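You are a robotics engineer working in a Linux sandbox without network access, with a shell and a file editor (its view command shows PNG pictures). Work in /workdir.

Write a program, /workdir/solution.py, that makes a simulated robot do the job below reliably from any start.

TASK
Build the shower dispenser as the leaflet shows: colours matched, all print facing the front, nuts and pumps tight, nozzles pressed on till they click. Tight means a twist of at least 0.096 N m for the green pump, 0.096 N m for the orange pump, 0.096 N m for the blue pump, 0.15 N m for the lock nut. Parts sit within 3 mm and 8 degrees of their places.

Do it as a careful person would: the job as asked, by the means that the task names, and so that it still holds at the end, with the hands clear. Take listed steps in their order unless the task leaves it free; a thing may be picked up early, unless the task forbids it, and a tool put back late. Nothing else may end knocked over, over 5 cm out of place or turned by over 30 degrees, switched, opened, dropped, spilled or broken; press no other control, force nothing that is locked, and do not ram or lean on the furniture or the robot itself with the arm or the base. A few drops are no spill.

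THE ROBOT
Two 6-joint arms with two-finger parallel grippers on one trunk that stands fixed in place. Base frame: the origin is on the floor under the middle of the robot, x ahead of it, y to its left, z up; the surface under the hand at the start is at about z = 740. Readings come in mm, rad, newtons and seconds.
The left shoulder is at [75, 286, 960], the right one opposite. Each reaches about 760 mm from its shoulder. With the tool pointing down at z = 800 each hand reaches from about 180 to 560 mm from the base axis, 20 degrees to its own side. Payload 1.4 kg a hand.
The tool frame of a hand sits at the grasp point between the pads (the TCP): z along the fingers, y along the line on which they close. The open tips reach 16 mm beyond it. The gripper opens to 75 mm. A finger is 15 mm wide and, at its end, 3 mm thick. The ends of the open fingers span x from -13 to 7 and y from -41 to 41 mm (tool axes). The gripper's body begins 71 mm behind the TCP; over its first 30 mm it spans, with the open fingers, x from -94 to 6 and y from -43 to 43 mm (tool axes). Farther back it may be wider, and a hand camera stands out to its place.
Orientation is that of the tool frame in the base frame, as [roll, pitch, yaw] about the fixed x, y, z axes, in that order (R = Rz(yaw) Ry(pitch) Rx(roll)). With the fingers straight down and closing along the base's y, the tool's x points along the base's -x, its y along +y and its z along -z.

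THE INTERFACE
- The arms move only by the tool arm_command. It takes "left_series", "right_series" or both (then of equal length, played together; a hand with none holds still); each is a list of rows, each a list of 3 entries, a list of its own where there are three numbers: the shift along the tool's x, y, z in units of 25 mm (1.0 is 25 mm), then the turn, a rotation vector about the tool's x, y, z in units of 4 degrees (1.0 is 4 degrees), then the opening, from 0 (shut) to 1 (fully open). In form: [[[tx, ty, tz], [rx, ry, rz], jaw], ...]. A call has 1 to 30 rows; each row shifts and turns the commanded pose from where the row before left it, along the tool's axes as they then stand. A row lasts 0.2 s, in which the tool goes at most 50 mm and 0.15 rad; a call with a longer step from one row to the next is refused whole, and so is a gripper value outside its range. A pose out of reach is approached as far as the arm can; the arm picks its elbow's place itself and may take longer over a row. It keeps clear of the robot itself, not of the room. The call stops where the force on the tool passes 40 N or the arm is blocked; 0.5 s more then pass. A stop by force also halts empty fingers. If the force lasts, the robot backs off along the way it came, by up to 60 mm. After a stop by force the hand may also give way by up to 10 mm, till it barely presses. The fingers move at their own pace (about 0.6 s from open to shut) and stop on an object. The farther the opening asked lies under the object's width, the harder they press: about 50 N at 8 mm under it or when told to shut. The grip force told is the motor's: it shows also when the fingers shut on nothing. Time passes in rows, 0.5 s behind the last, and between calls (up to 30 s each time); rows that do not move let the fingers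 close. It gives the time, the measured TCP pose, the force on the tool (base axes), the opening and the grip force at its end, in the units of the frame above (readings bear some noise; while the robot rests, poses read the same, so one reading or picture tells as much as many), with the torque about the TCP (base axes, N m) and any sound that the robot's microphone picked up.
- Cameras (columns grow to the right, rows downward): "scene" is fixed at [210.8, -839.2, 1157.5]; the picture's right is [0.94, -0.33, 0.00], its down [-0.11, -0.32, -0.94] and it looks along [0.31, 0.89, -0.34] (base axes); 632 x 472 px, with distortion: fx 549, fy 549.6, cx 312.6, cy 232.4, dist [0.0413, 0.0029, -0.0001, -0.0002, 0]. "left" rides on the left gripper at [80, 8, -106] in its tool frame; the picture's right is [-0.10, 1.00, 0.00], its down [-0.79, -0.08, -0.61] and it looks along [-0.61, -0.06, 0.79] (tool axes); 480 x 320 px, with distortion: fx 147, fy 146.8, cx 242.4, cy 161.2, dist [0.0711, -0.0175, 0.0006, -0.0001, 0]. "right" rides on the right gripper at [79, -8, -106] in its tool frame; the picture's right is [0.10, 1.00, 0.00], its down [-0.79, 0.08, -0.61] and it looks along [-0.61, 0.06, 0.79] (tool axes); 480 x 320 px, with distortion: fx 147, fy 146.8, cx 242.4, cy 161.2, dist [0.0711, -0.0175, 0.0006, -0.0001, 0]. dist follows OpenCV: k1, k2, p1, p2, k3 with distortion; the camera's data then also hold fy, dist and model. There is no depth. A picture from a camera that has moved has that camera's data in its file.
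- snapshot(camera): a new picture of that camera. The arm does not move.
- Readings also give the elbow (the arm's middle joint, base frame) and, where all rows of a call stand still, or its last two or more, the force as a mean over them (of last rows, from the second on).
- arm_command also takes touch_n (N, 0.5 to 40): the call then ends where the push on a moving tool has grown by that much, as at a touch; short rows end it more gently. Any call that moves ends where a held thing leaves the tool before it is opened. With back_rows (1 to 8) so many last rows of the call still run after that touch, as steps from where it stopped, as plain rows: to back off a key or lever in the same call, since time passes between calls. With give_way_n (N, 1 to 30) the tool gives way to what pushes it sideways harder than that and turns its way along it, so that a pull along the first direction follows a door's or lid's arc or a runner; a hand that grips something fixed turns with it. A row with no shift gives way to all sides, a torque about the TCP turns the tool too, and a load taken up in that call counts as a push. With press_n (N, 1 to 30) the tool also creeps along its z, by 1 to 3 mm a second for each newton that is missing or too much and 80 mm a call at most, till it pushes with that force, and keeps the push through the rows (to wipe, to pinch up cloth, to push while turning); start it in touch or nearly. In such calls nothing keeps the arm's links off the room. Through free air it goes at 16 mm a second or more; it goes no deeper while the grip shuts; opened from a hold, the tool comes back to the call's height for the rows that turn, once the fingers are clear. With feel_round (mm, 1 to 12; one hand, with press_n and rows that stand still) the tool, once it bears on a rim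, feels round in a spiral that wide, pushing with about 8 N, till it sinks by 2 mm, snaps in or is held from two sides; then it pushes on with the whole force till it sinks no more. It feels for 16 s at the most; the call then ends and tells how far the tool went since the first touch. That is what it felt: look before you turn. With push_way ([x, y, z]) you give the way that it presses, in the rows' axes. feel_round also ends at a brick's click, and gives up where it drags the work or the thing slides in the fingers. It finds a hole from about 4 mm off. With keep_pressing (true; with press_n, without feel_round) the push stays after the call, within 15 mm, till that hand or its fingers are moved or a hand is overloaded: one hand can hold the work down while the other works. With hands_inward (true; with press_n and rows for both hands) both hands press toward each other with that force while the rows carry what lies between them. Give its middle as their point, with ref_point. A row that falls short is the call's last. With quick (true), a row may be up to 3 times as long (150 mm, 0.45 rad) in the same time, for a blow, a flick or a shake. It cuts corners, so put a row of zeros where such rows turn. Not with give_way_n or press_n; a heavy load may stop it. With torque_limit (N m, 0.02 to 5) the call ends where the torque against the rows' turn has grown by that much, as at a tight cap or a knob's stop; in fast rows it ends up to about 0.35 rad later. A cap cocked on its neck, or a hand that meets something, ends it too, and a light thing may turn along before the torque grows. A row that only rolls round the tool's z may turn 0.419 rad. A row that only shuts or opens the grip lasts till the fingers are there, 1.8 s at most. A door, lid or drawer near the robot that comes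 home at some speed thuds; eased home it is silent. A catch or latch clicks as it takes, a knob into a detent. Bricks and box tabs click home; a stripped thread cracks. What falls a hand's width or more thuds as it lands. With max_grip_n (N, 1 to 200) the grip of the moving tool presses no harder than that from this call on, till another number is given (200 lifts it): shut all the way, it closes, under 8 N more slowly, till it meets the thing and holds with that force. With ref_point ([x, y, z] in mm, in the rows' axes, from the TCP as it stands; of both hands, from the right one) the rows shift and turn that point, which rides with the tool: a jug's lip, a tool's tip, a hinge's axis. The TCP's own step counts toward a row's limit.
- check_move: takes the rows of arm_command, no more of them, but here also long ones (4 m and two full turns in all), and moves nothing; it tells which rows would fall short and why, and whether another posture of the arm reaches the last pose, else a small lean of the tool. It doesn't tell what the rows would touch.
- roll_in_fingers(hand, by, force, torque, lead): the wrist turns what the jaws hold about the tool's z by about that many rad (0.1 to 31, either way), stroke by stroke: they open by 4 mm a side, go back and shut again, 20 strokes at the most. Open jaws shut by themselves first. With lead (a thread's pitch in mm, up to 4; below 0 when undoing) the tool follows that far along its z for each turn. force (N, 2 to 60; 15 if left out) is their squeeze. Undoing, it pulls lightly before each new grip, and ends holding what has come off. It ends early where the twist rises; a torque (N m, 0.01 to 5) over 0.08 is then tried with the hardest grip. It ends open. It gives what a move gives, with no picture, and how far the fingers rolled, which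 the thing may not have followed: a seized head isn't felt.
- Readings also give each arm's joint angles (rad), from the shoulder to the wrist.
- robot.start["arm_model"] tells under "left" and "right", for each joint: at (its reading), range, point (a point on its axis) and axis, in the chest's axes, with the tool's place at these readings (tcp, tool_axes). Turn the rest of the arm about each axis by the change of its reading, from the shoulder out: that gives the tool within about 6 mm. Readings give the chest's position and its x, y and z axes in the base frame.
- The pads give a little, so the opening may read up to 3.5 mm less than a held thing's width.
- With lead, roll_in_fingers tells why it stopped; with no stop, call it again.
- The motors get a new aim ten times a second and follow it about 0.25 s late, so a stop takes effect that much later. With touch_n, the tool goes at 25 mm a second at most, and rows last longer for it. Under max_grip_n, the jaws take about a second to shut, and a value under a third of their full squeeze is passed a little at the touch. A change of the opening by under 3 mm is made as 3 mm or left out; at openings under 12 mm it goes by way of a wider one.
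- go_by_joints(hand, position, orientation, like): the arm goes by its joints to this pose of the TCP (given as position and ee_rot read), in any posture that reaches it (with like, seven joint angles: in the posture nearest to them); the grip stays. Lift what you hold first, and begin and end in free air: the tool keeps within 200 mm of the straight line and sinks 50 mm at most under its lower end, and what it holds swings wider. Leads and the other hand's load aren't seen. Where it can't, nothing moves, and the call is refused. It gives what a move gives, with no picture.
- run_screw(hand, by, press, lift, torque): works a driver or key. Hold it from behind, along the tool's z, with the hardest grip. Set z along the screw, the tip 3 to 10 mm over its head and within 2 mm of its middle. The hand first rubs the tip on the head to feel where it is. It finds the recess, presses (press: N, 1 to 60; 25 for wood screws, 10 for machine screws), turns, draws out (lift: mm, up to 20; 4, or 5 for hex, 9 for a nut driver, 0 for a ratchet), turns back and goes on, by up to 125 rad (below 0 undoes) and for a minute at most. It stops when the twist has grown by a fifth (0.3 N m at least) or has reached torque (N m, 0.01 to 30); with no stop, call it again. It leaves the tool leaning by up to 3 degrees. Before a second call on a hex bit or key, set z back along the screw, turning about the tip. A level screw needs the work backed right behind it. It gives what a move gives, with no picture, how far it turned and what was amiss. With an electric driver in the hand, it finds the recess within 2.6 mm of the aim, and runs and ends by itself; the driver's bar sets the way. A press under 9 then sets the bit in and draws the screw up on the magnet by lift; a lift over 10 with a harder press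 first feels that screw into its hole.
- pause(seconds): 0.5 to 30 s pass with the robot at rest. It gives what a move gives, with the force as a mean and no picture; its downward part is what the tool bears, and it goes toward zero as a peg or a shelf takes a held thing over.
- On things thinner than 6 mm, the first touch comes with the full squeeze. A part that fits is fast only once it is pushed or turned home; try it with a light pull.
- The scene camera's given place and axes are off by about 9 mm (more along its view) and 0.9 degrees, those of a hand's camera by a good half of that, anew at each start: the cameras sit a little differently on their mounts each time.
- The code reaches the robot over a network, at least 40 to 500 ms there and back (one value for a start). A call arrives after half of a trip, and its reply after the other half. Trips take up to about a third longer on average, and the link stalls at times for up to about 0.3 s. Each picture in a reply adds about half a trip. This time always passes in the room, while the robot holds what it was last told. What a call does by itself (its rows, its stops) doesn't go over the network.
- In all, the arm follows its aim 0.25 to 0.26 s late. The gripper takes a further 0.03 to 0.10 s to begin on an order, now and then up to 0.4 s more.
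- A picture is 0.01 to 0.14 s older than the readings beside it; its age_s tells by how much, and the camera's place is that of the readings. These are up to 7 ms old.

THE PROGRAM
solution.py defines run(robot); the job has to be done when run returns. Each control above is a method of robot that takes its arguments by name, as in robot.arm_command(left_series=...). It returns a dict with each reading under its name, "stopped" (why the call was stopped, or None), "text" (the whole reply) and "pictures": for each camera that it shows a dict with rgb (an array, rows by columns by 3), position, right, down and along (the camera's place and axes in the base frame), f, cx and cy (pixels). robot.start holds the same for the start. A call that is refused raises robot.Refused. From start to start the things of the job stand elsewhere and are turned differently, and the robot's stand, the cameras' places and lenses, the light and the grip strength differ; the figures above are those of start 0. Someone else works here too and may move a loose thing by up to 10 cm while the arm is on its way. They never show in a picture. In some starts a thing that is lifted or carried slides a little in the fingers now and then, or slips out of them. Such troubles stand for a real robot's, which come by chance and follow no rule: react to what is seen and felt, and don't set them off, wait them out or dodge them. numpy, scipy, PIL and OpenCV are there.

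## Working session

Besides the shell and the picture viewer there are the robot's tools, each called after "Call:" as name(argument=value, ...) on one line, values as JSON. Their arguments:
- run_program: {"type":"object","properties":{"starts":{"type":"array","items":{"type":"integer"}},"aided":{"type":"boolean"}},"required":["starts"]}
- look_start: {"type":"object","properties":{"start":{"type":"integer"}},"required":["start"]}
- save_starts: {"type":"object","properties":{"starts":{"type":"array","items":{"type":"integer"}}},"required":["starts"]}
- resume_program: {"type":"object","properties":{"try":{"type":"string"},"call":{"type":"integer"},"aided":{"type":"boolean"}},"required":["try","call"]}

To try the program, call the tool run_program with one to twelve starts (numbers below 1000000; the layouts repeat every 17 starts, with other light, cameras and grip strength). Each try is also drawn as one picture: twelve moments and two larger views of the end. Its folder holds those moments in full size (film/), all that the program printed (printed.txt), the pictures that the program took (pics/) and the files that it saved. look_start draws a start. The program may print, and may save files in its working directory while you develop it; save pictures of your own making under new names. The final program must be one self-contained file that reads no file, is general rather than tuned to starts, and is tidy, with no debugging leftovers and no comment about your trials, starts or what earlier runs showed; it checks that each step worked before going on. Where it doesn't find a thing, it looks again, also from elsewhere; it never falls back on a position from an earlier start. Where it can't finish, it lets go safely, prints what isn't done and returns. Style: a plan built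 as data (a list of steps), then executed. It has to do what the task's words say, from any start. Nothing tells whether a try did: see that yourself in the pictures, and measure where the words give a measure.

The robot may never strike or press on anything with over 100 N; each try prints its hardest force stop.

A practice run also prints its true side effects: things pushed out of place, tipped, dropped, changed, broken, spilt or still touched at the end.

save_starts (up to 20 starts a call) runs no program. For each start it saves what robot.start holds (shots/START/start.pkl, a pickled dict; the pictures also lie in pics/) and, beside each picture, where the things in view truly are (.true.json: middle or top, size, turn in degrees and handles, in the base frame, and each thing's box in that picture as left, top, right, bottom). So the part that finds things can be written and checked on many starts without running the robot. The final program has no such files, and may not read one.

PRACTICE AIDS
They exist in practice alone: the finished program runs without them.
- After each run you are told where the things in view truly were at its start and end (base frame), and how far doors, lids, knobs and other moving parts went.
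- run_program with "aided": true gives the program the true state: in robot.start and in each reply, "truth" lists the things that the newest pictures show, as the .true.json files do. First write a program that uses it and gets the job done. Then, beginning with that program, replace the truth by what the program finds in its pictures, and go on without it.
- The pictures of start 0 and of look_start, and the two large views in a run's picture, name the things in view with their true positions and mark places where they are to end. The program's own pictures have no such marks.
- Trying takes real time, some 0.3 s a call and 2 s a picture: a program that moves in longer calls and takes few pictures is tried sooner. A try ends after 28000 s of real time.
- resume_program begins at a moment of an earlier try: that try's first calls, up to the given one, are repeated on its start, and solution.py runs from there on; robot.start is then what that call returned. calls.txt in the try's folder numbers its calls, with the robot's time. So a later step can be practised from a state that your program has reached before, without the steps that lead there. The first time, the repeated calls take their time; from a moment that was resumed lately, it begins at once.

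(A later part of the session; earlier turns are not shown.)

View /workdir/v/m.png

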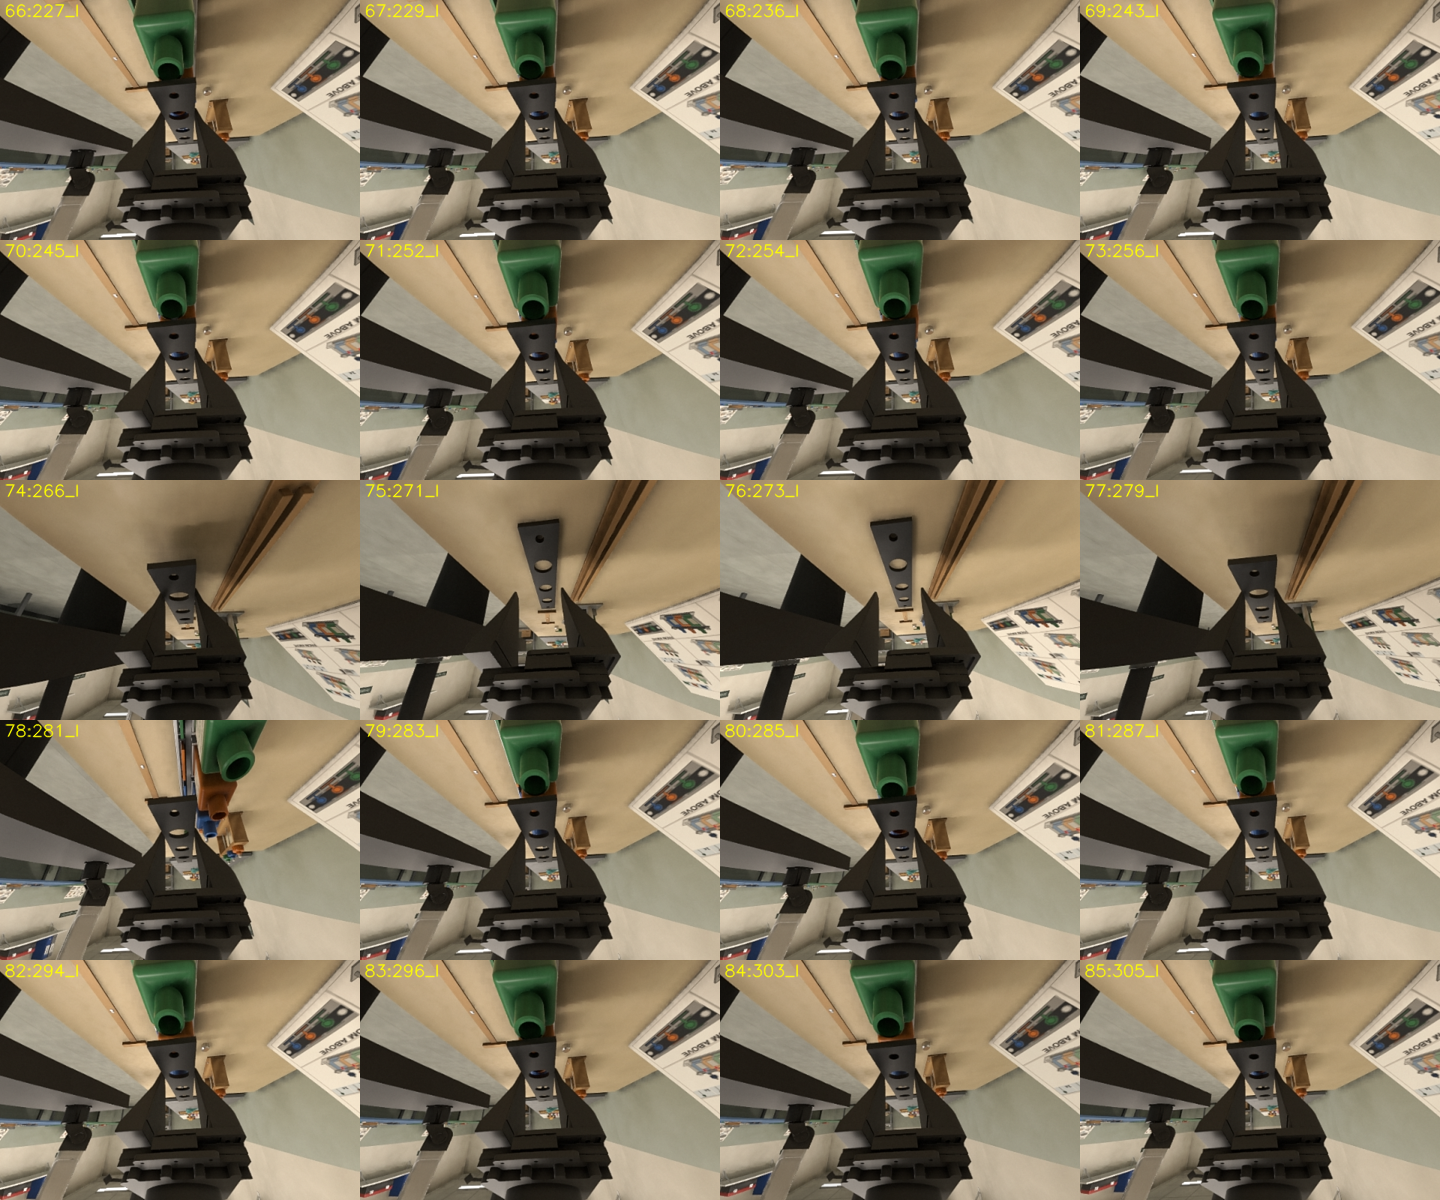

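```bash
cd /workdir && ls && wc -l src/*.py && cat src/p_job.py
```

```text
__pycache__
armdata.pkl
build.sh
buildtrace.sh
cal.py
cal2.py
cams.pkl
cams2.pkl
cl.py
cr.py
cr0.txt
d1.txt
dev.py
dev0.py
devfit.py
devv.py
dims.pkl
drop.py
dry.py
dry2.py
ds.py
dw.py
e1.py
e10.py
e11.py
e12.py
e13.py
e14.py
e15.py
e16.py
e17.py
e18.py
e19.py
e2.py
e20.py
e21.py
e22.py
e23.py
e24.py
e25.py
e26.py
e27.py
e28.py
e28b.py
e28c.py
e29.py
e29b.py
e29c.py
e3.py
e4.py
e5.py
e6.py
e7.py
e8.py
e9.py
ed.py
errs.py
hy.py
hy2.py
hy3.py
kin0.py
lay.py
lg.py
lib.py
lk.py
lz.py
mont.py
mv.py
mv1.pkl
mv1.txt
mv2.pkl
ng.py
nz.py
nz2.py
nz3.py
old
pics
pl.py
pm.py
q.py
rect.py
rg.py
rh.py
rh2.py
runs
shots
sl.py
sld.py
solution.py
src
st1.py
start0
stub.py
t1.py
t10.py
t2.py
t3.py
t4.py
t5.py
t6.py
t7.py
t8.py
t9.py
t9b.py
tab.py
tc.py
tf.py
tf2.py
th.py
things.pkl
tn.py
top.py
tp.py
tp2.py
tp3.py
tp3.txt
tw.py
ty.py
tz.py
v
x24.py
x26.py
x30.py
   132 src/a_base.py
   140 src/b_shape.py
    74 src/c_kin.py
   258 src/d_things.py
    80 src/e_arm.py
   180 src/f_picture.py
   408 src/g_map.py
   102 src/h_space.py
   195 src/i_rig.py
   143 src/j_carry.py
   157 src/k_find.py
   166 src/l_hands.py
   152 src/m_fit.py
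   132 src/n_slide.py
   110 src/o_screw.py
   163 src/p_job.py
  2592 total


# ---------------------------------------------------------------- the job

# A part goes to one of its seats in its host's frame. On the way down it passes rims at these heights over
# the seat, and stops at its entry, from where it is screwed or pressed home. One that sinks too little for that
# to be seen is told by its play, in mm, with the arm's give. With peek, it is first held so far in front of its
# seat, where it does not hide the stand. The cost rates the hand's poses at the seat.
Step = namedtuple("Step", "action part host seats rims entry thread play peek cost",
                  defaults=(None, None, (), 0.0, None, 0.0, 0.0, lean_cost(60)))
NUT_THREAD = Thread(width=21.4, height=4.0, newtons=200, twist=0.15, turns=6.2)
PUMP_THREAD = Thread(width=31.8, height=101.0, newtons=21, twist=0.096, turns=2.0)
TRIES, PATIENCE = 10, 2300.0    # attempts at one step, and the seconds after which no failed one is tried again
OVERVIEW = (300, -140, 1010), (380, 30, 1010)   # where the right hand ends: least and most


def seats_at(x, y, z, yaws=(0,)):
    return frame((x, y, z)) @ spun(Z, yaws)


PLAN = [
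    [Step("slide_stand", "stand")],
    [Step("set_in", f"{colour} flask", "stand", seats_at(x, ROW, FLOOR), (POCKET_TOP - FLOOR,), cost=lean_cost(42))
     for colour, x in POCKETS.items()],
    [Step("set_in", f"{colour} nameplate", "stand", seats_at(x, SLOT_ROW, FLOOR), (SLOT_TOP - FLOOR,))
     for colour, x in POCKETS.items()],
    [Step("set_in", "bar", "stand", seats_at(0, ROW, POST_TOP, (0, 180)), (STUD_TOP - POST_TOP,), peek=55.0)],
    [Step("screw_on", f"{which} nut", "stand", seats_at(x, ROW, POST_TOP + 6, ALL_ROUND), (11.8,), 7.5, NUT_THREAD, play=7.0)
     for which, x in zip(("first", "second"), POSTS)],
    [Step("screw_on", f"{colour} pump", f"{colour} flask", seats_at(0, 0, 18.6, ALL_ROUND), (111.4, 31.4, 13.4), 6.2, PUMP_THREAD)
     for colour in COLOURS],
    [Step("click_on", f"{colour} nozzle", f"{colour} pump", seats_at(0, 0, 124), (10.0,), 7.3, play=10.5, cost=give_cost)
     for colour in COLOURS],
]


class Builder(Fastener):
    """Carries out the plan, and tidies up after a step that went wrong."""

    def parts_of(self, step):
        return self.things[step.part], self.things[step.host]

    def sits(self, step, higher=0.0):
        """Whether the map has the step's part in one of its seats, or at most so much higher."""
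        thing, host = self.parts_of(step)
        miss = step_between(step.seats, self.place_on(thing, host))
        upright = norm(miss[:, 3:5] if thing.kind.round else miss[:, 3:]) < 8 * DEG
        low = (miss[:, 2] > -3.5) & (miss[:, 2] < 3.5 + higher)
        return thing.parent not in self.arms and (upright & low & (norm(miss[:, :2]) < 4.5)).any()

    def is_placed(self, step, higher=0.0):
        """The same for a part that may be lost and has to be searched first."""
        thing, host = self.parts_of(step)
        if not thing.known:
            self.search(thing, likely=host.pose @ shifted(step.seats[0], np.outer(np.unique([0, step.entry]), Z)))
        if self.sits(step, higher) and thing.parent is None:
            self.map.put(thing, thing.pose, SEATED, host)
        return thing.parent is host

    def confirm(self, step):
        """Looks whether the part that was just let go sits in its place; in doubt, from several sides."""
        thing = self.things[step.part]
        self.look_at_work(self.busy, thing)
        if not self.fits[thing] or not self.sits(step):
            self.map.lose(thing)
        if not self.is_placed(step):
            raise Trouble(f"the {thing.name} is not in its place")

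    def bring(self, step):
        """Fetches the step's part and lowers it past its rims; gives the seat chosen."""
        thing, host = self.parts_of(step)
        entries = shifted(step.seats, step.entry * Z)
        choice = self.fetch(thing, lambda: host.pose @ entries, step.cost, oriented=True)
        rims = np.array(step.rims) - step.entry
        self.carry_over(thing, host.pose @ shifted(entries[choice], -step.peek * Y), rims[0] + 20)
        self.check_work(thing.parent, thing)
        enter = self.slot_in if thing.name.endswith("plate") else functools.partial(self.insert, play=step.play)
        for rim in rims:
            enter(thing, host, entries[choice], rim)
        return step.seats[choice]

    def set_in(self, step):
        thing, host = self.parts_of(step)
        if not self.is_placed(step):
            seat = self.bring(step)
            self.push_home(thing, host, seat)
            self.let_go(thing.parent, thing, host.pose @ seat, SEATED, host)
            self.confirm(step)

    def screw_on(self, step):
        thing, host = self.parts_of(step)
        if not self.is_placed(step, higher=step.entry):
            entry = shifted(self.bring(step), step.entry * Z)
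            self.let_go(thing.parent, thing, host.pose @ entry, SEATED, host)
        self.screw_down(thing, host, step.seats[0], step.thread)
        self.look_at_work(self.busy, thing)
        if not self.sits(step):
            raise Trouble(f"the {thing.name} came tight above its seat")

    def click_on(self, step):
        thing, host = self.parts_of(step)
        if thing.latched:
            return
        if self.is_placed(step, higher=step.entry):
            self.grip_in_place(thing)
        else:
            self.bring(step)
        arm, seat = thing.parent, step.seats[0]
        thing.latched = self.press(arm)
        if not thing.latched and not self.is_caught(thing, host, step.play):
            raise Trouble(f"the {thing.name} is not on its stem")
        self.let_go(arm, thing, host.pose @ shifted(seat, 3 * (not thing.latched) * Z), SEATED, host)
        if not thing.latched:
            self.map.lose(thing)
            raise Trouble(f"the {thing.name} did not click")

    def attempt(self, step, afresh):
        """Gets the hands clear and tries a step; afresh, it does not go on with a part that is held already."""
        self.get_clear()
        if not self.things["stand"].known:
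            self.search(self.things["stand"])
        self.empty_hands(but=None if afresh else self.things[step.part])
        getattr(self, step.action)(step)

    def carry_out(self, plan):
        """Does the stages in their order, and the steps of a stage in any; gives the steps not done."""
        left = [step for stage in plan for step in stage]
        for stage in plan:
            queue = [(step, 0, True) for step in stage]
            while queue:
                step, failures, afresh = queue.pop(0)
                try:
                    self.attempt(step, afresh)
                    left = [other for other in left if other is not step]
                except Trouble as trouble:
                    failures, self.astray = failures + 1, True
                    print(f"{step.part}, attempt {failures}: {trouble}")
                    if failures == TRIES or self.time > PATIENCE:
                        return left
                    if isinstance(trouble, NoGrasp) and self.things[step.part].parent is None:
                        self.map.lose(self.things[step.part])
                    queue.insert(0 if failures % 3 else len(queue), (step, failures, isinstance(trouble, Misfit) or not afresh))
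        return left

    def stand_back(self):
        """Takes the left hand away, and the right one high up in front of the work."""
        arm, place = self.arms[1], np.clip(self.things["stand"].middle - 100 * X, *OVERVIEW)
        self.travel(arm, arm.joints_for(aimed(place, 25, 25)))

    def withdraw(self):
        """Sets down what is still held, and takes the hands up and away."""
        for action in (self.get_clear, self.empty_hands, self.get_clear, self.stand_back):
            with contextlib.suppress(Trouble):
                action()


def run(robot):
    builder = Builder(robot)
    with contextlib.suppress(Trouble):
        builder.survey()
    left = builder.carry_out(PLAN)
    builder.withdraw()
    print("Not done: " + ", ".join(step.part for step in left) if left else "The dispenser is built.")
```

```bash
cd /workdir && cat src/m_fit.py src/n_slide.py
```

```text
# ---------------------------------------------------------------- fitting parts in

SEATED = np.array([0.5, 0.5, 1.0, 0.005, 0.005, 0.008])
ABOVE = 10.0    # mm over a rim at which a part is lined up
ASIDE = 1.3 * np.array([0 * Y, 0 * Y, Y, -Y])    # where one try after another aims


def spiral(pose, radius, count=25):
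    """Poses that wind outward round this one and come back to it, with a slight twist to and fro."""
    rows = np.arange(count)
    radii, angles = radius * np.interp(rows, [0, 0.75 * count, count - 3, count - 1], [0.25, 1, 1, 0]), rows * 0.86
    shifts = np.outer(radii * np.cos(angles), X) + np.outer(radii * np.sin(angles), Y)
    return nudged(pose, np.c_[shifts, np.outer(radius / 4 * DEG * np.sin(0.54 * rows), Z)])


class Fitter(Hands):
    """Lines a held part up with its seat by sight, and finds the way in by feel."""

    def place_on(self, thing, host):
        return inverse(host.pose) @ thing.pose

    def rise_over(self, thing, host, seat):
        """How far the thing is above its seat."""
        return (self.place_on(thing, host) - seat)[2, 3]

    def is_over(self, thing, host, seat, rise):
        """Whether the thing is right above its seat, by no more than this."""
        return self.rise_over(thing, host, seat) < rise and norm((self.place_on(thing, host) - seat)[:2, 3]) < 5.5

    def built(self):
        """The stand and the parts on it."""
        stand = self.things["stand"]
        return [thing for thing in self.map.known() if thing.base is stand]

    def look_at_work(self, arm, *wanted):
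        """Looks at the stand with its parts, and at other things; says whether the stand is where it was."""
        built, load = self.built(), self.held(arm)
        self.map.loosen(built[0], MOVED / 5)
        self.look(arm, *dict.fromkeys([*built, *wanted]))
        if load and load.name.endswith("pump") and load.pose[2, 3] > TABLE + NECK_TOP + 3:
            self.map.follow_tip(self.picture, load)
        return any(self.fits[thing] for thing in built)

    def check_work(self, arm, *wanted):
        """Makes sure that the stand is still there."""
        if not self.look_at_work(arm, *wanted):
            self.map.lose(self.things["stand"])
            raise Trouble("the stand is not where it was")

    def line_up(self, thing, host, seat, rise, moves=3):
        """Brings the held thing to this height over its seat, by looks at it and at the stand."""
        arm = thing.parent
        for attempt in range(moves + 1):
            self.look_at_work(arm, thing)
            tool = self.correct(thing, host.pose @ seat, rise)
            miss = step_between(thing.pose, tool @ thing.local) * [1, 1, 0.2, 30, 30, 30]
            if attempt == moves or max(norm(miss[:3]), norm(miss[3:])) < 0.9 + 0.3 * attempt:
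                return
            self.settle(arm, tool)

    def grope(self, thing, host, poses, down=0.7, along=0.0):
        """Feels along these poses in the host's frame, pushing so hard down and along its x; bears down at the last."""
        rows, count = np.arange(len(poses) + 5), len(poses)
        forces = np.outer(np.interp(rows, [0, 4, count - 4, count], [0, along, along, 0]), host.pose[:3, 0])
        forces -= np.outer(np.where(rows < count, down, 2.5), Z)
        self.feel(thing.parent, self.tool_for(thing, host.pose @ poses[np.minimum(rows, count - 1)]), forces)

    def is_caught(self, thing, host, play):
        """Draws the held thing lightly to both sides and back; says whether a pin keeps it level and within this play."""
        places = [self.place_on(thing, host)]
        for side in (1, -1):
            self.grope(thing, host, shifted(places[0], np.outer(np.minimum(np.arange(1, 8) / 3, 1), 10 * side * X) - 1.5 * Z))
            places.append(self.place_on(thing, host))
        self.grope(thing, host, shifted(between(*places[1:], [0.5] * 4), -1.5 * Z))
        across, _, up = np.ptp([place[:3, 3] for place in places], axis=0)
        return across < play and up < 2.5

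    def feel_in(self, thing, host, seat, rim, aside):
        """Lowers the held thing onto a rim and feels round till it sinks; says whether it did."""
        arm, aim = thing.parent, shifted(seat, aside + (rim - 1.5) * Z)
        self.ease(arm, self.tool_for(thing, host.pose @ aim, -4), speed=25)
        for radius in (3, 5.5):
            if self.rise_over(thing, host, seat) > rim - 3:
                self.grope(thing, host, spiral(aim, radius))
        if self.rise_over(thing, host, seat) > rim - 3:
            return False
        self.look_at_work(arm, thing)
        return self.rise_over(thing, host, seat) < rim + 0.5

    def feel_on(self, thing, host, seat, rim, aside, play):
        """The same where it sinks too little to be seen: it is on when it is held from both sides."""
        aim = shifted(seat, aside + (rim - 1.5) * Z)
        self.ease(thing.parent, self.tool_for(thing, host.pose @ aim), speed=25)
        self.grope(thing, host, aim[None])
        aim = shifted(aim, (self.rise_over(thing, host, seat) - rim) * Z)
        for radius in (3, 5.5):
            self.grope(thing, host, spiral(aim, radius))
            if self.is_caught(thing, host, play):
                return True
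        return False

    def insert(self, thing, host, seat, rim, play):
        """Takes the held thing past a rim at this height over its seat."""
        arm, feel = thing.parent, functools.partial(self.feel_on, play=play) if play else self.feel_in
        for aside in ASIDE:
            self.settle(arm, self.tool_for(thing, host.pose @ shifted(seat, aside), rim + ABOVE), speed=70)
            if self.rise_over(thing, host, seat) > rim + ABOVE + 18:
                raise Trouble(f"the {thing.name} was held up on its way down")
            self.line_up(thing, host, shifted(seat, aside), rim + ABOVE)
            if feel(thing, host, seat, rim, aside):
                return
            self.glide(arm, shifted(arm.pose, (rim + 8 - self.rise_over(thing, host, seat)).clip(7) * Z))
        raise Misfit(f"the {thing.name} did not go in")

    def slot_in(self, thing, host, seat, rim):
        """Sweeps one lower corner of the held plate into its slot, slides it to the slot's end and rights the plate."""
        arm, sides, rows = thing.parent, np.array([1, -1]), np.arange(25)
        corners = frame(np.outer(sides, X) * thing.kind.corners[:, 0].max())
        choices = shifted(seat @ corners @ spun(Y, 8 * sides) @ inverse(corners), rim * Z - 4 * np.outer(sides, X))
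        choice = strain(arm, self.tool_for(thing, host.pose @ choices), HOVER, least=0).argmin()
        tilted, side = choices[choice], sides[choice]
        sweep = np.outer(np.interp(rows, [4, 12, 21, 24], [-3, 3.5, -3.5, 0]), Y)
        sweep += np.outer(np.interp(rows, [0, 4, 12, 24], [5, -2.5, -4, -6]), Z)
        for aside in (0, 1.5, -1, 2.5, 0):
            start = shifted(tilted, (aside - 3) * Y)
            self.settle(arm, self.tool_for(thing, host.pose @ start, 7), speed=70)
            self.line_up(thing, host, start, 7, moves=2)
            self.grope(thing, host, shifted(tilted, sweep + aside * Y))
            _, y, z = (self.place_on(thing, host) - tilted)[:3, 3]
            if z < -3.5 and abs(y) < 4.5:
                at_end = shifted(tilted, [4 * side, y, -rim])
                poses = between(at_end, shifted(seat, y * Y), np.interp(rows[:17], [8, 16], [0, 1]))
                self.grope(thing, host, poses, down=2.5, along=1.2 * side)
                if self.rise_over(thing, host, seat) < rim - 4.5:
                    return
            self.glide(arm, shifted(arm.pose, (rim + 8 - self.rise_over(thing, host, seat)) * Z))
        raise Misfit(f"the {thing.name} did not go in")

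    def push_home(self, thing, host, seat):
        """Takes an inserted thing straight down to its seat."""
        arm, aside = thing.parent, (self.place_on(thing, host) - seat)[:3, 3] * [1, 1, 0]
        tool = self.tool_for(thing, host.pose @ shifted(seat, aside), -3)
        self.ease(arm, tool)
        for sideways, down in ((1.5, 3), (3, 6), (3, 10)):
            if self.rise_over(thing, host, seat) > 1.6:
                self.scrub(arm, tool, sideways, down)
                self.look_at_work(arm, thing)
        if not self.is_over(thing, host, seat, 3):
            self.glide(arm, shifted(tool, 35 * Z))
            raise Trouble(f"the {thing.name} did not go all the way down")


# ---------------------------------------------------------------- sliding the stand
# A place of the stand is x, y and yaw.

FOOT = np.array([120.0, 44.0])
FACING, NEAREST, FARTHEST = -90 * DEG, 398.0, 485.0
SLIDING_FORCE = 3.5     # N, while the hand bears part of the stand's weight
FIXTURES = ("leaflet", "rack", "holder", "cradle", "bar")


def pose_at(places):
    return frame(places * [1, 1, 0] + TABLE * Z, about(Z, places[..., 2]))


def footprint(thing):
    """Points round the thing as seen from above."""
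    corners = apply(thing.pose, thing.kind.corners)[:, :2]
    corners = corners[ConvexHull(corners).vertices]
    ends = np.roll(corners, 1, 0)
    return subdivide(corners, ends, np.ceil(norm(ends - corners) / 12).astype(int))[0]


def gaps(places, points):
    """How far each point lies from the stand's foot at each place."""
    x, y = np.moveaxis(np.float32(points - places[..., None, :2]), -1, 0)
    cos, sin = np.float32(np.cos(places[..., 2:])), np.float32(np.sin(places[..., 2:]))
    return np.hypot(np.maximum(np.abs(cos * x + sin * y) - FOOT[0], 0), np.maximum(np.abs(cos * y - sin * x) - FOOT[1], 0))


def site_cost(places):
    """How poorly the hands can work on the stand there: it must face them, neither too near nor too far."""
    x, y, skew = places[..., 0], places[..., 1], np.abs(wrap(places[..., 2] - FACING))
    fit = (skew < 18 * DEG) & (x > NEAREST + 60 * skew) & (x < FARTHEST)
    return np.where(fit, ((x - NEAREST) / 70) ** 2 + np.abs(y) / 400 + 2 * skew, np.inf)


class SlidePlan:
    """The cheapest way of the stand to a good site: shift, spin, shift; and the loose things in that way."""

    def __init__(self, stand, fixed, loose):
        self.fixed, self.prints = len(fixed), [footprint(thing) for thing in fixed + loose]
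        start = np.r_[stand.pose[:2, 3], yaw_of(stand.pose)]
        self.at_start = self.sweep(start, start, 1)
        spots = grid(np.arange(NEAREST + 14, 600, 14), np.arange(-210, 211, 14), [0.0])
        best, self.corners, self.in_way = site_cost(start), np.array([start]), []
        for spin in (wrap(FACING - start[2]) + np.array([0, 2, -2]) * np.pi):
            if abs(spin) > 1.4 * np.pi:
                continue
            sites, pivots = spots + Z * (start[2] + spin), np.vstack([start, spots + Z * start[2]])
            at_site = self.sweep(sites, sites, 1) - 13
            usable = np.isfinite(site_cost(sites) + self.crowding(at_site, np.inf))
            sites, at_site = sites[usable], at_site[usable]
            turning = np.minimum(self.sweep(start, pivots, 10), self.sweep(pivots, pivots + Z * spin, 2 + int(abs(spin) * 10)))
            effort = 1.2 + abs(spin) / 3 + norm(pivots - start) / 300 + np.maximum(pivots[:, 0] - 470, 0) / 100
            for k in np.argsort(effort + self.crowding(turning, self.at_start))[:25]:
                turned = pivots[k] + Z * spin
                clear = np.minimum(np.minimum(turning[k], self.sweep(turned, sites, 10)), at_site)
                costs = effort[k] + norm(sites - turned) / 300 + site_cost(sites) + self.crowding(clear, self.at_start)
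                if costs.min(initial=np.inf) < best:
                    best, self.corners = costs.min(), np.array([start, pivots[k], turned, sites[costs.argmin()]])
                    self.in_way = [thing for thing, gap in zip(loose, clear[costs.argmin(), self.fixed:]) if gap < 14]
        if not np.isfinite(best):
            raise Trouble("there is no room to slide the stand to a good site")

    def sweep(self, start, end, count):
        """The least gap to each thing along straight ways."""
        places = np.linspace(*np.broadcast_arrays(start, end), count)
        return np.stack([gaps(places, points).min((0, -1)) for points in self.prints], -1)

    def crowding(self, clear, at_start):
        """Each loose thing in the way costs a carry; a fixed one bars it."""
        barred = (clear < np.minimum(7, at_start - 1))[..., :self.fixed].any(-1)
        cost = 2 * np.exp(-clear[..., :self.fixed] / 9).sum(-1)
        return np.where(barred, np.inf, cost + np.exp(-np.maximum(clear[..., self.fixed:] - 14, 0) / 4).sum(-1))

    def places(self):
        """Places along the way, one for each row."""
        counts = (norm(np.diff(self.corners, axis=0) * [1, 1, 140]) / 11).round().astype(int)
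        return np.vstack([self.corners[0], subdivide(self.corners[:-1], self.corners[1:], counts)[0], self.corners[-1]])


class Slider(Fitter):
    """Slides the stand, which is too heavy to lift, to where the hands can work on it."""

    def slide_stand(self, step):
        stand = self.things[step.part]
        movable = [thing for thing in self.things.values() if thing.name.endswith(("flask", "nut", "nozzle"))]
        for thing in movable:
            if not thing.known:
                with contextlib.suppress(Trouble):
                    self.search(thing)
        for _ in range(14):
            fixed = [thing for thing in self.map.known() if thing.name in FIXTURES]
            plan = SlidePlan(stand, fixed, [thing for thing in movable if thing.known])
            if plan.in_way:
                self.put_aside(plan.in_way[0], lambda spots: gaps(plan.places(), spots).min(0) > 65)
            elif len(plan.corners) > 1:
                self.slide_along(stand, plan.places())
            else:
                return
        raise Trouble("the stand did not get to its site")

    def longest_hold(self, stand, poses):
        """The arm and grasp that take the stand farthest along these poses, and how far."""
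        space, choices = self.space(stand), []
        for arm, grasp in itertools.product(self.arms, stand.kind.grasps):
            tools = poses @ grasp.pose
            costs = strain(arm, tools, HOVER)
            count = np.argmin(np.r_[np.isfinite(costs), False])
            room = space.arm_room(arm, arm.joints_for(tools[:count]), hand_skin(arm.side, 30))
            count = np.argmin(np.r_[room >= 6, False])
            if count > 1:
                choices.append((count + 8 * (count == len(poses)) - 3 * grasp.cost - 2 * costs[:count].mean(), arm, grasp, count))
        if not choices:
            raise Trouble("no grasp can slide the stand")
        return max(choices, key=lambda choice: choice[0])[1:]

    def slide_along(self, stand, places):
        """Grips the wall between two pockets and slides the stand as far along these places as that grip allows."""
        arm, grasp, count = self.longest_hold(stand, pose_at(places))
        if not self.close_on(stand, arm, grasp):
            return
        poses = pose_at(places[:count])
        tools = poses @ inverse(poses[0]) @ arm.pose
        corners = apply(poses, grid([-1, 1], [-1, 1], [0]) * [*FOOT, 0])
        forces = unit(np.diff(corners, axis=0)) * SLIDING_FORCE / 4
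        torques = np.cross(corners[1:] - apply(tools[1:], PAD)[:, None], forces) * Z / 1000
        self.ease(arm, arm.pose)
        self.drag_along(arm, arm.joints_for(tools[1:]), np.concatenate([forces, torques], -1).sum(1))
        self.let_go(arm, stand, pose_at(np.r_[stand.pose[:2, 3], yaw_of(stand.pose)]), RESTING * [0.3, 0.3, 1, 1, 1, 0.3])
        self.is_there(arm, stand)
```

```bash
cd /workdir && cat src/i_rig.py src/l_hands.py
```

```text
# ---------------------------------------------------------------- moving and looking

EMPTY = 5.5     # shut fingers that read less hold a thin thing or none
GIVE = 135.0    # mm by which the tool may trail its aim before the robot may give that aim up
SHORT = 30.0    # the same for the end of its path
OFF_GOAL = 14.0     # and for a goal in free air


def push(force=(0, 0, 0), torque=(0, 0, 0)):
    return np.r_[force, torque].astype(float)


class Rig:
    """The robot's controls, with the soft joints' lag made up for."""

    def __init__(self, robot):
        self.robot, self.map = robot, Map(robot.start)
        self.arms, self.things = self.map.arms, self.map.things
        self.busy, self.astray, self.clicked, self.picture, self.fits = self.arms[0], True, False, None, {}
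        self.time = 0.0

    def call(self, control, **arguments):
        try:
            reply = getattr(self.robot, control)(**arguments)
        except self.robot.Refused as refusal:
            raise Trouble(f"{control} was refused: {refusal}") from None
        self.clicked |= any(sound in reply["text"] for sound in ("click", "snap"))
        self.time, stopped, before = reply["t"], reply["stopped"], [arm.opening for arm in self.arms]
        for arm in self.arms:
            arm.read(reply)
        for arm, opening in zip(self.arms, before):
            load = self.held(arm)
            if load and arm.opening < EMPTY and (opening >= EMPTY or (arm is self.busy and "left the tool" in str(stopped))):
                self.map.lose(load)
                raise Trouble(f"the {load.name} slipped out of the fingers")
        if stopped:
            raise Stopped(f"the arm was stopped: {stopped}")

    def held(self, arm):
        return next((thing for thing in self.map.known() if thing.parent is arm), None)

    def look(self, arm, *wanted):
        """Takes a picture and corrects the map by it; says whether all wanted things were where expected."""
        self.picture = Picture(self.robot.snapshot(camera=arm.name)["pictures"][arm.name], arm)
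        arm.q = self.picture.q
        if (load := self.held(arm)) in wanted:
            self.fits = self.map.take_in_held(self.picture, load, *wanted)
            if not self.fits[load] and arm.opening < EMPTY:
                self.map.lose(load)
                raise Trouble(f"the {load.name} is not seen in the fingers")
        else:
            self.fits = self.map.take_in(self.picture, *wanted)
        return all(self.fits[thing] for thing in wanted)

    def send(self, arm, aims, jaws=None, **options):
        """Sends one row for each of these aims of the joints."""
        poses = chain(arm.root, np.array([arm.aim, *aims]))[0]
        steps = inverse(poses[:-1]) @ poses[1:]
        rows = list(map(list, zip((steps[:, :3, 3] / 25).round(9).tolist(), (turn_of(steps) / 4 / DEG).round(9).tolist(),
                                  jaws or [arm.jaw] * len(steps))))
        for part in np.array_split(np.arange(len(rows)), 1 + (len(rows) - 1) // 30):
            self.astray = True
            self.call("arm_command", **{f"{arm.name}_series": rows[part[0]:part[-1] + 1]}, **options)
            arm.aim = aims[part[-1]]
            self.astray = arm.distance_to(arm.aim) > GIVE

    def rebase(self):
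        """Makes the robot's aims and the ones reckoned here the same again, after a stop."""
        for arm in self.arms if self.astray else ():
            pose, arm.aim = chain(arm.root, arm.q)[0], arm.q
            self.call("go_by_joints", hand=arm.name, position=pose[:3, 3].tolist(),
                      orientation=Rotation.from_matrix(pose[:3, :3]).as_euler("xyz").tolist())
        self.astray = False

    def lead(self, arm, path, wrench):
        """How far the aims must lie beyond the joints to exert this wrench at the pads and bear the load."""
        load = self.held(arm)
        wrench = wrench + push(Z * load.kind.weight) if load else wrench
        return load_torques(arm.root, path, wrench, apply(chain(arm.root, path)[0], PAD)) / STIFFNESS + arm.droop

    def follow(self, arm, path, lead):
        """Sends a path of joint angles with this lead, and puts in rows where a step would be too long."""
        self.rebase()
        aims = np.vstack([arm.aim, path + lead])
        poses = chain(arm.root, aims)[0]
        steps = step_between(poses[:-1], poses[1:])
        counts = np.maximum(norm(steps[:, :3]) / 47, norm(steps[:, 3:]) / 0.145).astype(int) + 1
        self.send(arm, np.vstack([np.linspace(a, b, n + 1)[1:] for a, b, n in zip(aims, aims[1:], counts)]))
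        self.astray |= arm.distance_to(path[-1]) > SHORT

    def drag_along(self, arm, path, wrench=push()):
        """Follows a path with the aims ahead by what the joints' friction takes."""
        rates = np.diff(np.vstack([arm.q, path]), axis=0)
        self.follow(arm, path, self.lead(arm, path, wrench) + FRICTION * np.tanh(rates / 0.0005))

    @staticmethod
    def pace(poses, speed):
        """Shares of the way along these poses, one for each row, with a soft start and stop."""
        steps = step_between(poses[:-1], poses[1:])
        rows = len(steps) * max(norm(steps[:, :3]).max() / (0.2 * speed), norm(steps[:, 3:]).max() / 0.135)
        count = int(rows + min(rows, 1.2)) + 1
        pace = np.minimum(np.minimum(np.arange(1, count + 1) / 1.7, np.arange(count, 0, -1) / 2.2), 1)
        return np.cumsum(pace) / pace.sum()

    def drive(self, arm, goals, speed=215):
        """Moves the joints straight through these readings; speed is in mm a second."""
        legs = [start + np.outer(self.pace(chain(arm.root, np.linspace(start, end, 9))[0], speed), end - start)
                for start, end in zip([arm.q, *goals], goals)]
        if legs:
            self.drag_along(arm, np.vstack(legs))

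    def line(self, arm, pose, shares):
        path = arm.joints_for(between(arm.pose, pose, shares))
        if leeway(path[-1]).min() < 0:
            raise Trouble(f"the {arm.name} arm cannot reach that far")
        return path

    def glide(self, arm, pose, speed=100, wrench=push()):
        """Moves the tool in a straight line."""
        self.drag_along(arm, self.line(arm, pose, self.pace(np.array([arm.pose, pose]), speed)), wrench)

    def ease(self, arm, pose, speed=40, wrench=push()):
        """Moves the tool in a straight line with a dying tremble, which frees the joints from their friction."""
        shares = np.r_[self.pace(np.array([arm.pose, pose]), speed), np.ones(4)]
        shares = np.r_[shares, np.ones(max(9 - len(shares), 0))]
        left = np.arange(len(shares))[::-1]
        tremble = np.minimum(0.55 + 0.15 * left, 1.7) * (-1) ** left * (left > 0)
        path = self.line(arm, pose, shares)
        self.follow(arm, path, self.lead(arm, path, np.outer(shares, wrench)) + np.outer(tremble, FRICTION))

    def settle(self, arm, pose, speed=40):
        """Eases to a pose in free air, and learns by how much the joints fall short there."""
        self.ease(arm, pose, speed)
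        if -10 < arm.pose[2, 3] - pose[2, 3] < 6:
            arm.droop = np.clip(arm.droop + 0.6 * (arm.joints_for(pose) - arm.q), -2 * FRICTION, 2 * FRICTION)
        else:
            arm.droop = 0.0

    def come_down(self, arm, pose):
        """Comes down on a pose from close above it, in two goes if the first falls short."""
        if norm((pose - arm.pose)[:2, 3]) > 3:
            self.glide(arm, frame([*pose[:2, 3], arm.pose[2, 3] - 10], pose[:3, :3]))
        if norm((pose - arm.pose)[:2, 3]) > OFF_GOAL:
            raise Trouble(f"the {arm.name} hand does not get over its place")
        self.settle(arm, pose, speed=50)
        if norm((pose - arm.pose)[:3, 3]) > 2.5:
            self.settle(arm, pose)

    def feel(self, arm, poses, forces):
        """Goes through these poses, one for each row, trembling and pushing with these forces."""
        path, left = arm.joints_for(poses), np.arange(len(poses))[::-1]
        tremble = np.outer(1.5 * (-1) ** left * (left > 0), FRICTION)
        self.follow(arm, path, self.lead(arm, path, np.c_[forces, 0 * forces]) + tremble)

    def scrub(self, arm, pose, sideways, down):
        """Holds the aim at a pose and pushes down and all round in a spiral, with these forces."""
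        angles = np.arange(14) * 2 * np.pi / 4.6
        swell = sideways * np.interp(np.arange(14), [0, 7, 10, 13], [0.4, 1, 1, 0])
        twist = swell * np.sin(0.63 * angles) * self.held(arm).kind.corners[:, 0].max() / 1000
        wrenches = np.c_[swell * np.cos(angles), swell * np.sin(angles), np.full(14, -down), np.outer(twist, Z)]
        path = np.tile(arm.joints_for(pose), (14, 1))
        self.follow(arm, path, self.lead(arm, path, wrenches))

    def relax(self, arm):
        """Aims the joints where they are, so that the hand pushes no more."""
        self.rebase()
        self.follow(arm, np.linspace(arm.aim, arm.q, 3)[1:], 0)

    def grip(self, arm, opening, newtons=200):
        self.rebase()
        arm.jaw = float(np.clip(opening / 75, 0, 1))
        self.send(arm, [arm.aim], max_grip_n=newtons)

    def skin(self, arm):
        """Points on the hand and on what it holds."""
        load = self.held(arm)
        points = hand_skin(arm.side, round(arm.opening if load else max(arm.opening, 75 * arm.jaw)))
        return points if load is None else np.vstack([points, apply(load.local, kind_skin(load.kind))], dtype=np.float32)

    def space(self, *without):
        """What the hands must keep clear of; a lost stand counts at its last place."""
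        return Space([thing for thing in self.things.values()
                      if (thing.known or thing.name == "stand") and thing not in without and thing.parent not in self.arms])

    def travel(self, arm, goal):
        """Takes the other arm out of the way, and goes round all things to a posture."""
        self.busy, other, arm.droop = arm, self.arms[arm.side > 0], 0.0
        if np.abs(other.q - other.resting).max() > 0.1:
            self.drive(other, self.space().route(other, other.q, other.resting, self.skin(other)))
        self.drive(arm, self.space().route(arm, arm.q, goal, self.skin(arm)))
        if arm.distance_to(goal) > OFF_GOAL:
            self.astray = True
            self.drive(arm, self.space().route(arm, arm.q, goal, self.skin(arm)))


# ---------------------------------------------------------------- taking and setting down

IN_HAND = np.array([1.5, 0.5, 1.5, 0.012, 0.04, 0.012])


def no_cost(arm, tools):
    return 0.0


def lean_cost(degrees):
    """A cost of tool poses that lean by more than so much."""
    return lambda arm, tools: 1.5 * REGRASP_COST * (-tools[:, 2, 2] < np.cos(degrees * DEG))


class Hands(Finder):
    """Takes things, and regrips them by way of the table."""

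    def tool_for(self, thing, pose, rise=0.0):
        """The tool's pose that puts the held thing at this pose, or so much higher."""
        return shifted(pose @ inverse(thing.local), rise * Z)

    def close_on(self, thing, arm, grasp):
        """Grips a thing and says so; does nothing more if a look shows that it lies elsewhere."""
        before, arm.jaw = thing.pose, min((grasp.width + 2 * TAKING_GAP) / 75, 1.0)
        self.travel(arm, arm.joints_for(shifted(thing.pose @ grasp.pose, HOVER * Z)))
        if not self.is_there(arm, thing) or norm(step_between(before, thing.pose) * [1, 1, 1, 50, 50, 50]) > 12:
            return False
        tool = thing.pose @ grasp.pose
        thing.tried.append(tool)
        on_table = height_of(tool, self.skin(arm)) < 2.5
        self.come_down(arm, shifted(tool, 4 * on_table * Z))
        if on_table:
            self.ease(arm, shifted(tool, -2.5 * Z))
        if norm((tool - arm.pose)[:3, 3]) > 7:
            self.map.lose(thing)
            raise Trouble(f"the fingers did not get round the {thing.name}")
        self.grip(arm, 0)
        if not -4.5 < arm.opening - grasp.width < 2.5:
            self.map.lose(thing)
            raise Trouble(f"the fingers did not close on the {thing.name}")
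        self.map.put(thing, arm.pose @ self.squeezed(inverse(arm.pose) @ thing.pose, grasp), IN_HAND + 0.7 * thing.kind.swivel, arm)
        thing.gripped = thing.local
        return True

    def take(self, thing, arm, grasp):
        """Grips and lifts a thing, unless it has been moved."""
        lift = lift_for(self.space(thing), thing.kind, thing.pose)
        if self.close_on(thing, arm, grasp):
            self.glide(arm, shifted(arm.pose, lift * Z))
            self.look(arm, thing)

    @staticmethod
    def squeezed(local, grasp):
        """A thing's pose in the hand once the pads have centred it and squared it up."""
        pads = grasp.pose @ frame(PAD)
        step = step_between(frame(PAD), local @ pads) * [1, 0, 1, 0, 1, 0]
        return nudged(frame(PAD), step) @ inverse(pads)

    def let_go(self, arm, thing, pose, spread, parent=None):
        """Opens the fingers a little and draws them up off the thing, which should then have this pose."""
        self.map.put(thing, pose, spread, parent)
        self.relax(arm)
        self.grip(arm, arm.opening + 1 + 2 * (LEAVING_GAP if parent else TAKING_GAP))
        self.glide(arm, shifted(arm.pose, HOVER * Z), speed=80)

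    def carry_over(self, thing, pose, rise):
        """Carries the held thing to this height over a pose."""
        self.travel(thing.parent, thing.parent.joints_for(self.tool_for(thing, pose, rise)))

    def correct(self, thing, pose, rise):
        """The same tool pose after a new look; it may be only a small turn from where the tool is."""
        tool = self.tool_for(thing, pose, rise)
        if norm(step_between(thing.parent.pose, tool)[3:]) > 0.3:
            raise Trouble(f"the {thing.name} has swung in the fingers")
        return tool

    def set_down(self, thing, pose):
        """Sets the held thing on the table."""
        def leant():
            return pose @ spared(thing.kind, pose, inverse(thing.local))[0] @ thing.local

        arm = thing.parent
        self.carry_over(thing, leant(), 25)
        self.look(arm, thing)
        self.ease(arm, self.correct(thing, leant(), -2.5), speed=35)
        self.let_go(arm, thing, pose, RESTING * [0.4, 0.4, 1, 1, 1, 0.4])
        self.is_there(arm, thing)

    def next_carry(self, thing, goals, goal_cost):
        """The first carry on the thing's way to one of these poses, with as few ways of parking as will do."""
        space, parks = self.space(thing), thing.kind.parks
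        for rests in [[], parks[:1], parks] if tilt_of(thing.pose) < 0.5 else [[], parks]:
            spots = parking(space, thing.kind, self.area, rests)
            carry = Carrier(self.arms, space, thing, goals, spots, goal_cost).first_carry()
            if carry and (carry.cost < 2 * REGRASP_COST or rests is parks):
                return carry
        raise NoGrasp(f"no grasp takes the {thing.name} to its place")

    def fetch(self, thing, goals, goal_cost=no_cost, oriented=False):
        """Gets the thing into a hand that can take it to one of the goals; gives that goal's number.

        goals is a function that gives their poses as they are known by then. With oriented, the thing is
        turned over until it is known which way round it is."""
        doubts = 2 * oriented
        for _ in range(16):
            if not thing.known:
                self.search(thing)
            if doubts and not thing.sure and thing.parent is None:
                self.inspect(thing)
            carry = self.next_carry(thing, goals(), goal_cost)
            if thing.parent not in self.arms:
                self.take(thing, carry.arm, carry.grasp)
            elif carry.goal is None:
                self.set_down(thing, carry.pose)
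            elif thing.sure or not doubts:
                return carry.goal
            else:
                doubts -= 1
                with contextlib.suppress(NoGrasp):
                    self.put_aside(thing)
        raise Trouble(f"the {thing.name} did not come into a fit grasp")

    def put_aside(self, thing, allowed=None):
        """Moves a thing to a free spot of the table; allowed is a function that says which spots may be used."""
        for rests in (thing.kind.parks[:1], thing.kind.parks):
            spots = parking(self.space(thing), thing.kind, self.area, rests, allowed)
            with contextlib.suppress(NoGrasp):
                choice = self.fetch(thing, lambda: spots, lambda arm, tools: norm(tools[:, :3, 3] - thing.middle) / 400)
                return self.set_down(thing, spots[choice])
        raise NoGrasp(f"there is no spot for the {thing.name}")

    def lay_down(self, thing):
        """Lowers the held thing onto a free spot of the table just as it lies in the fingers, and lets go."""
        arm = thing.parent
        lowest = height_of(arm.pose, self.skin(arm))
        spots = parking(self.space(), thing.kind, self.area, [shifted(thing.pose, -thing.pose[:3, 3] * [1, 1, 0] - lowest * Z)])
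        costs = strain(arm, self.tool_for(thing, spots), HOVER, least=0.02)
        if not np.isfinite(costs).any():
            raise Trouble(f"there is no spot for the {thing.name}")
        self.carry_over(thing, spots[costs.argmin()], 25)
        self.ease(arm, self.tool_for(thing, spots[costs.argmin()], -2.5), speed=35)
        self.let_go(arm, thing, spots[costs.argmin()], LOOSE)
        self.map.lose(thing)

    def empty_hands(self, but=None):
        for load in filter(None, map(self.held, self.arms)):
            if load is not but:
                try:
                    self.put_aside(load)
                except NoGrasp:
                    self.lay_down(load)

    def get_clear(self):
        """Opens an empty hand, and draws the hand up till it and its load are clear of all things."""
        arm = self.busy
        if not self.held(arm) and arm.jaw == 0:
            self.grip(arm, arm.opening + 1 + 2 * LEAVING_GAP)
        poses = shifted(arm.pose, np.outer(np.arange(0, 160, 10), Z))
        poses = poses[:np.argmin(np.r_[arm.leeway(poses).min(1) > 0, False])]
        clear = self.space().room(poses, self.skin(arm)) >= 10
        if not all(thing.known for thing in self.things.values() if thing.kind.grasps):
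            clear &= poses[:, 2, 3] > TABLE + 150
        if len(poses) and not clear[0]:
            self.glide(arm, poses[np.argmax(clear) if clear.any() else -1], speed=60)
```

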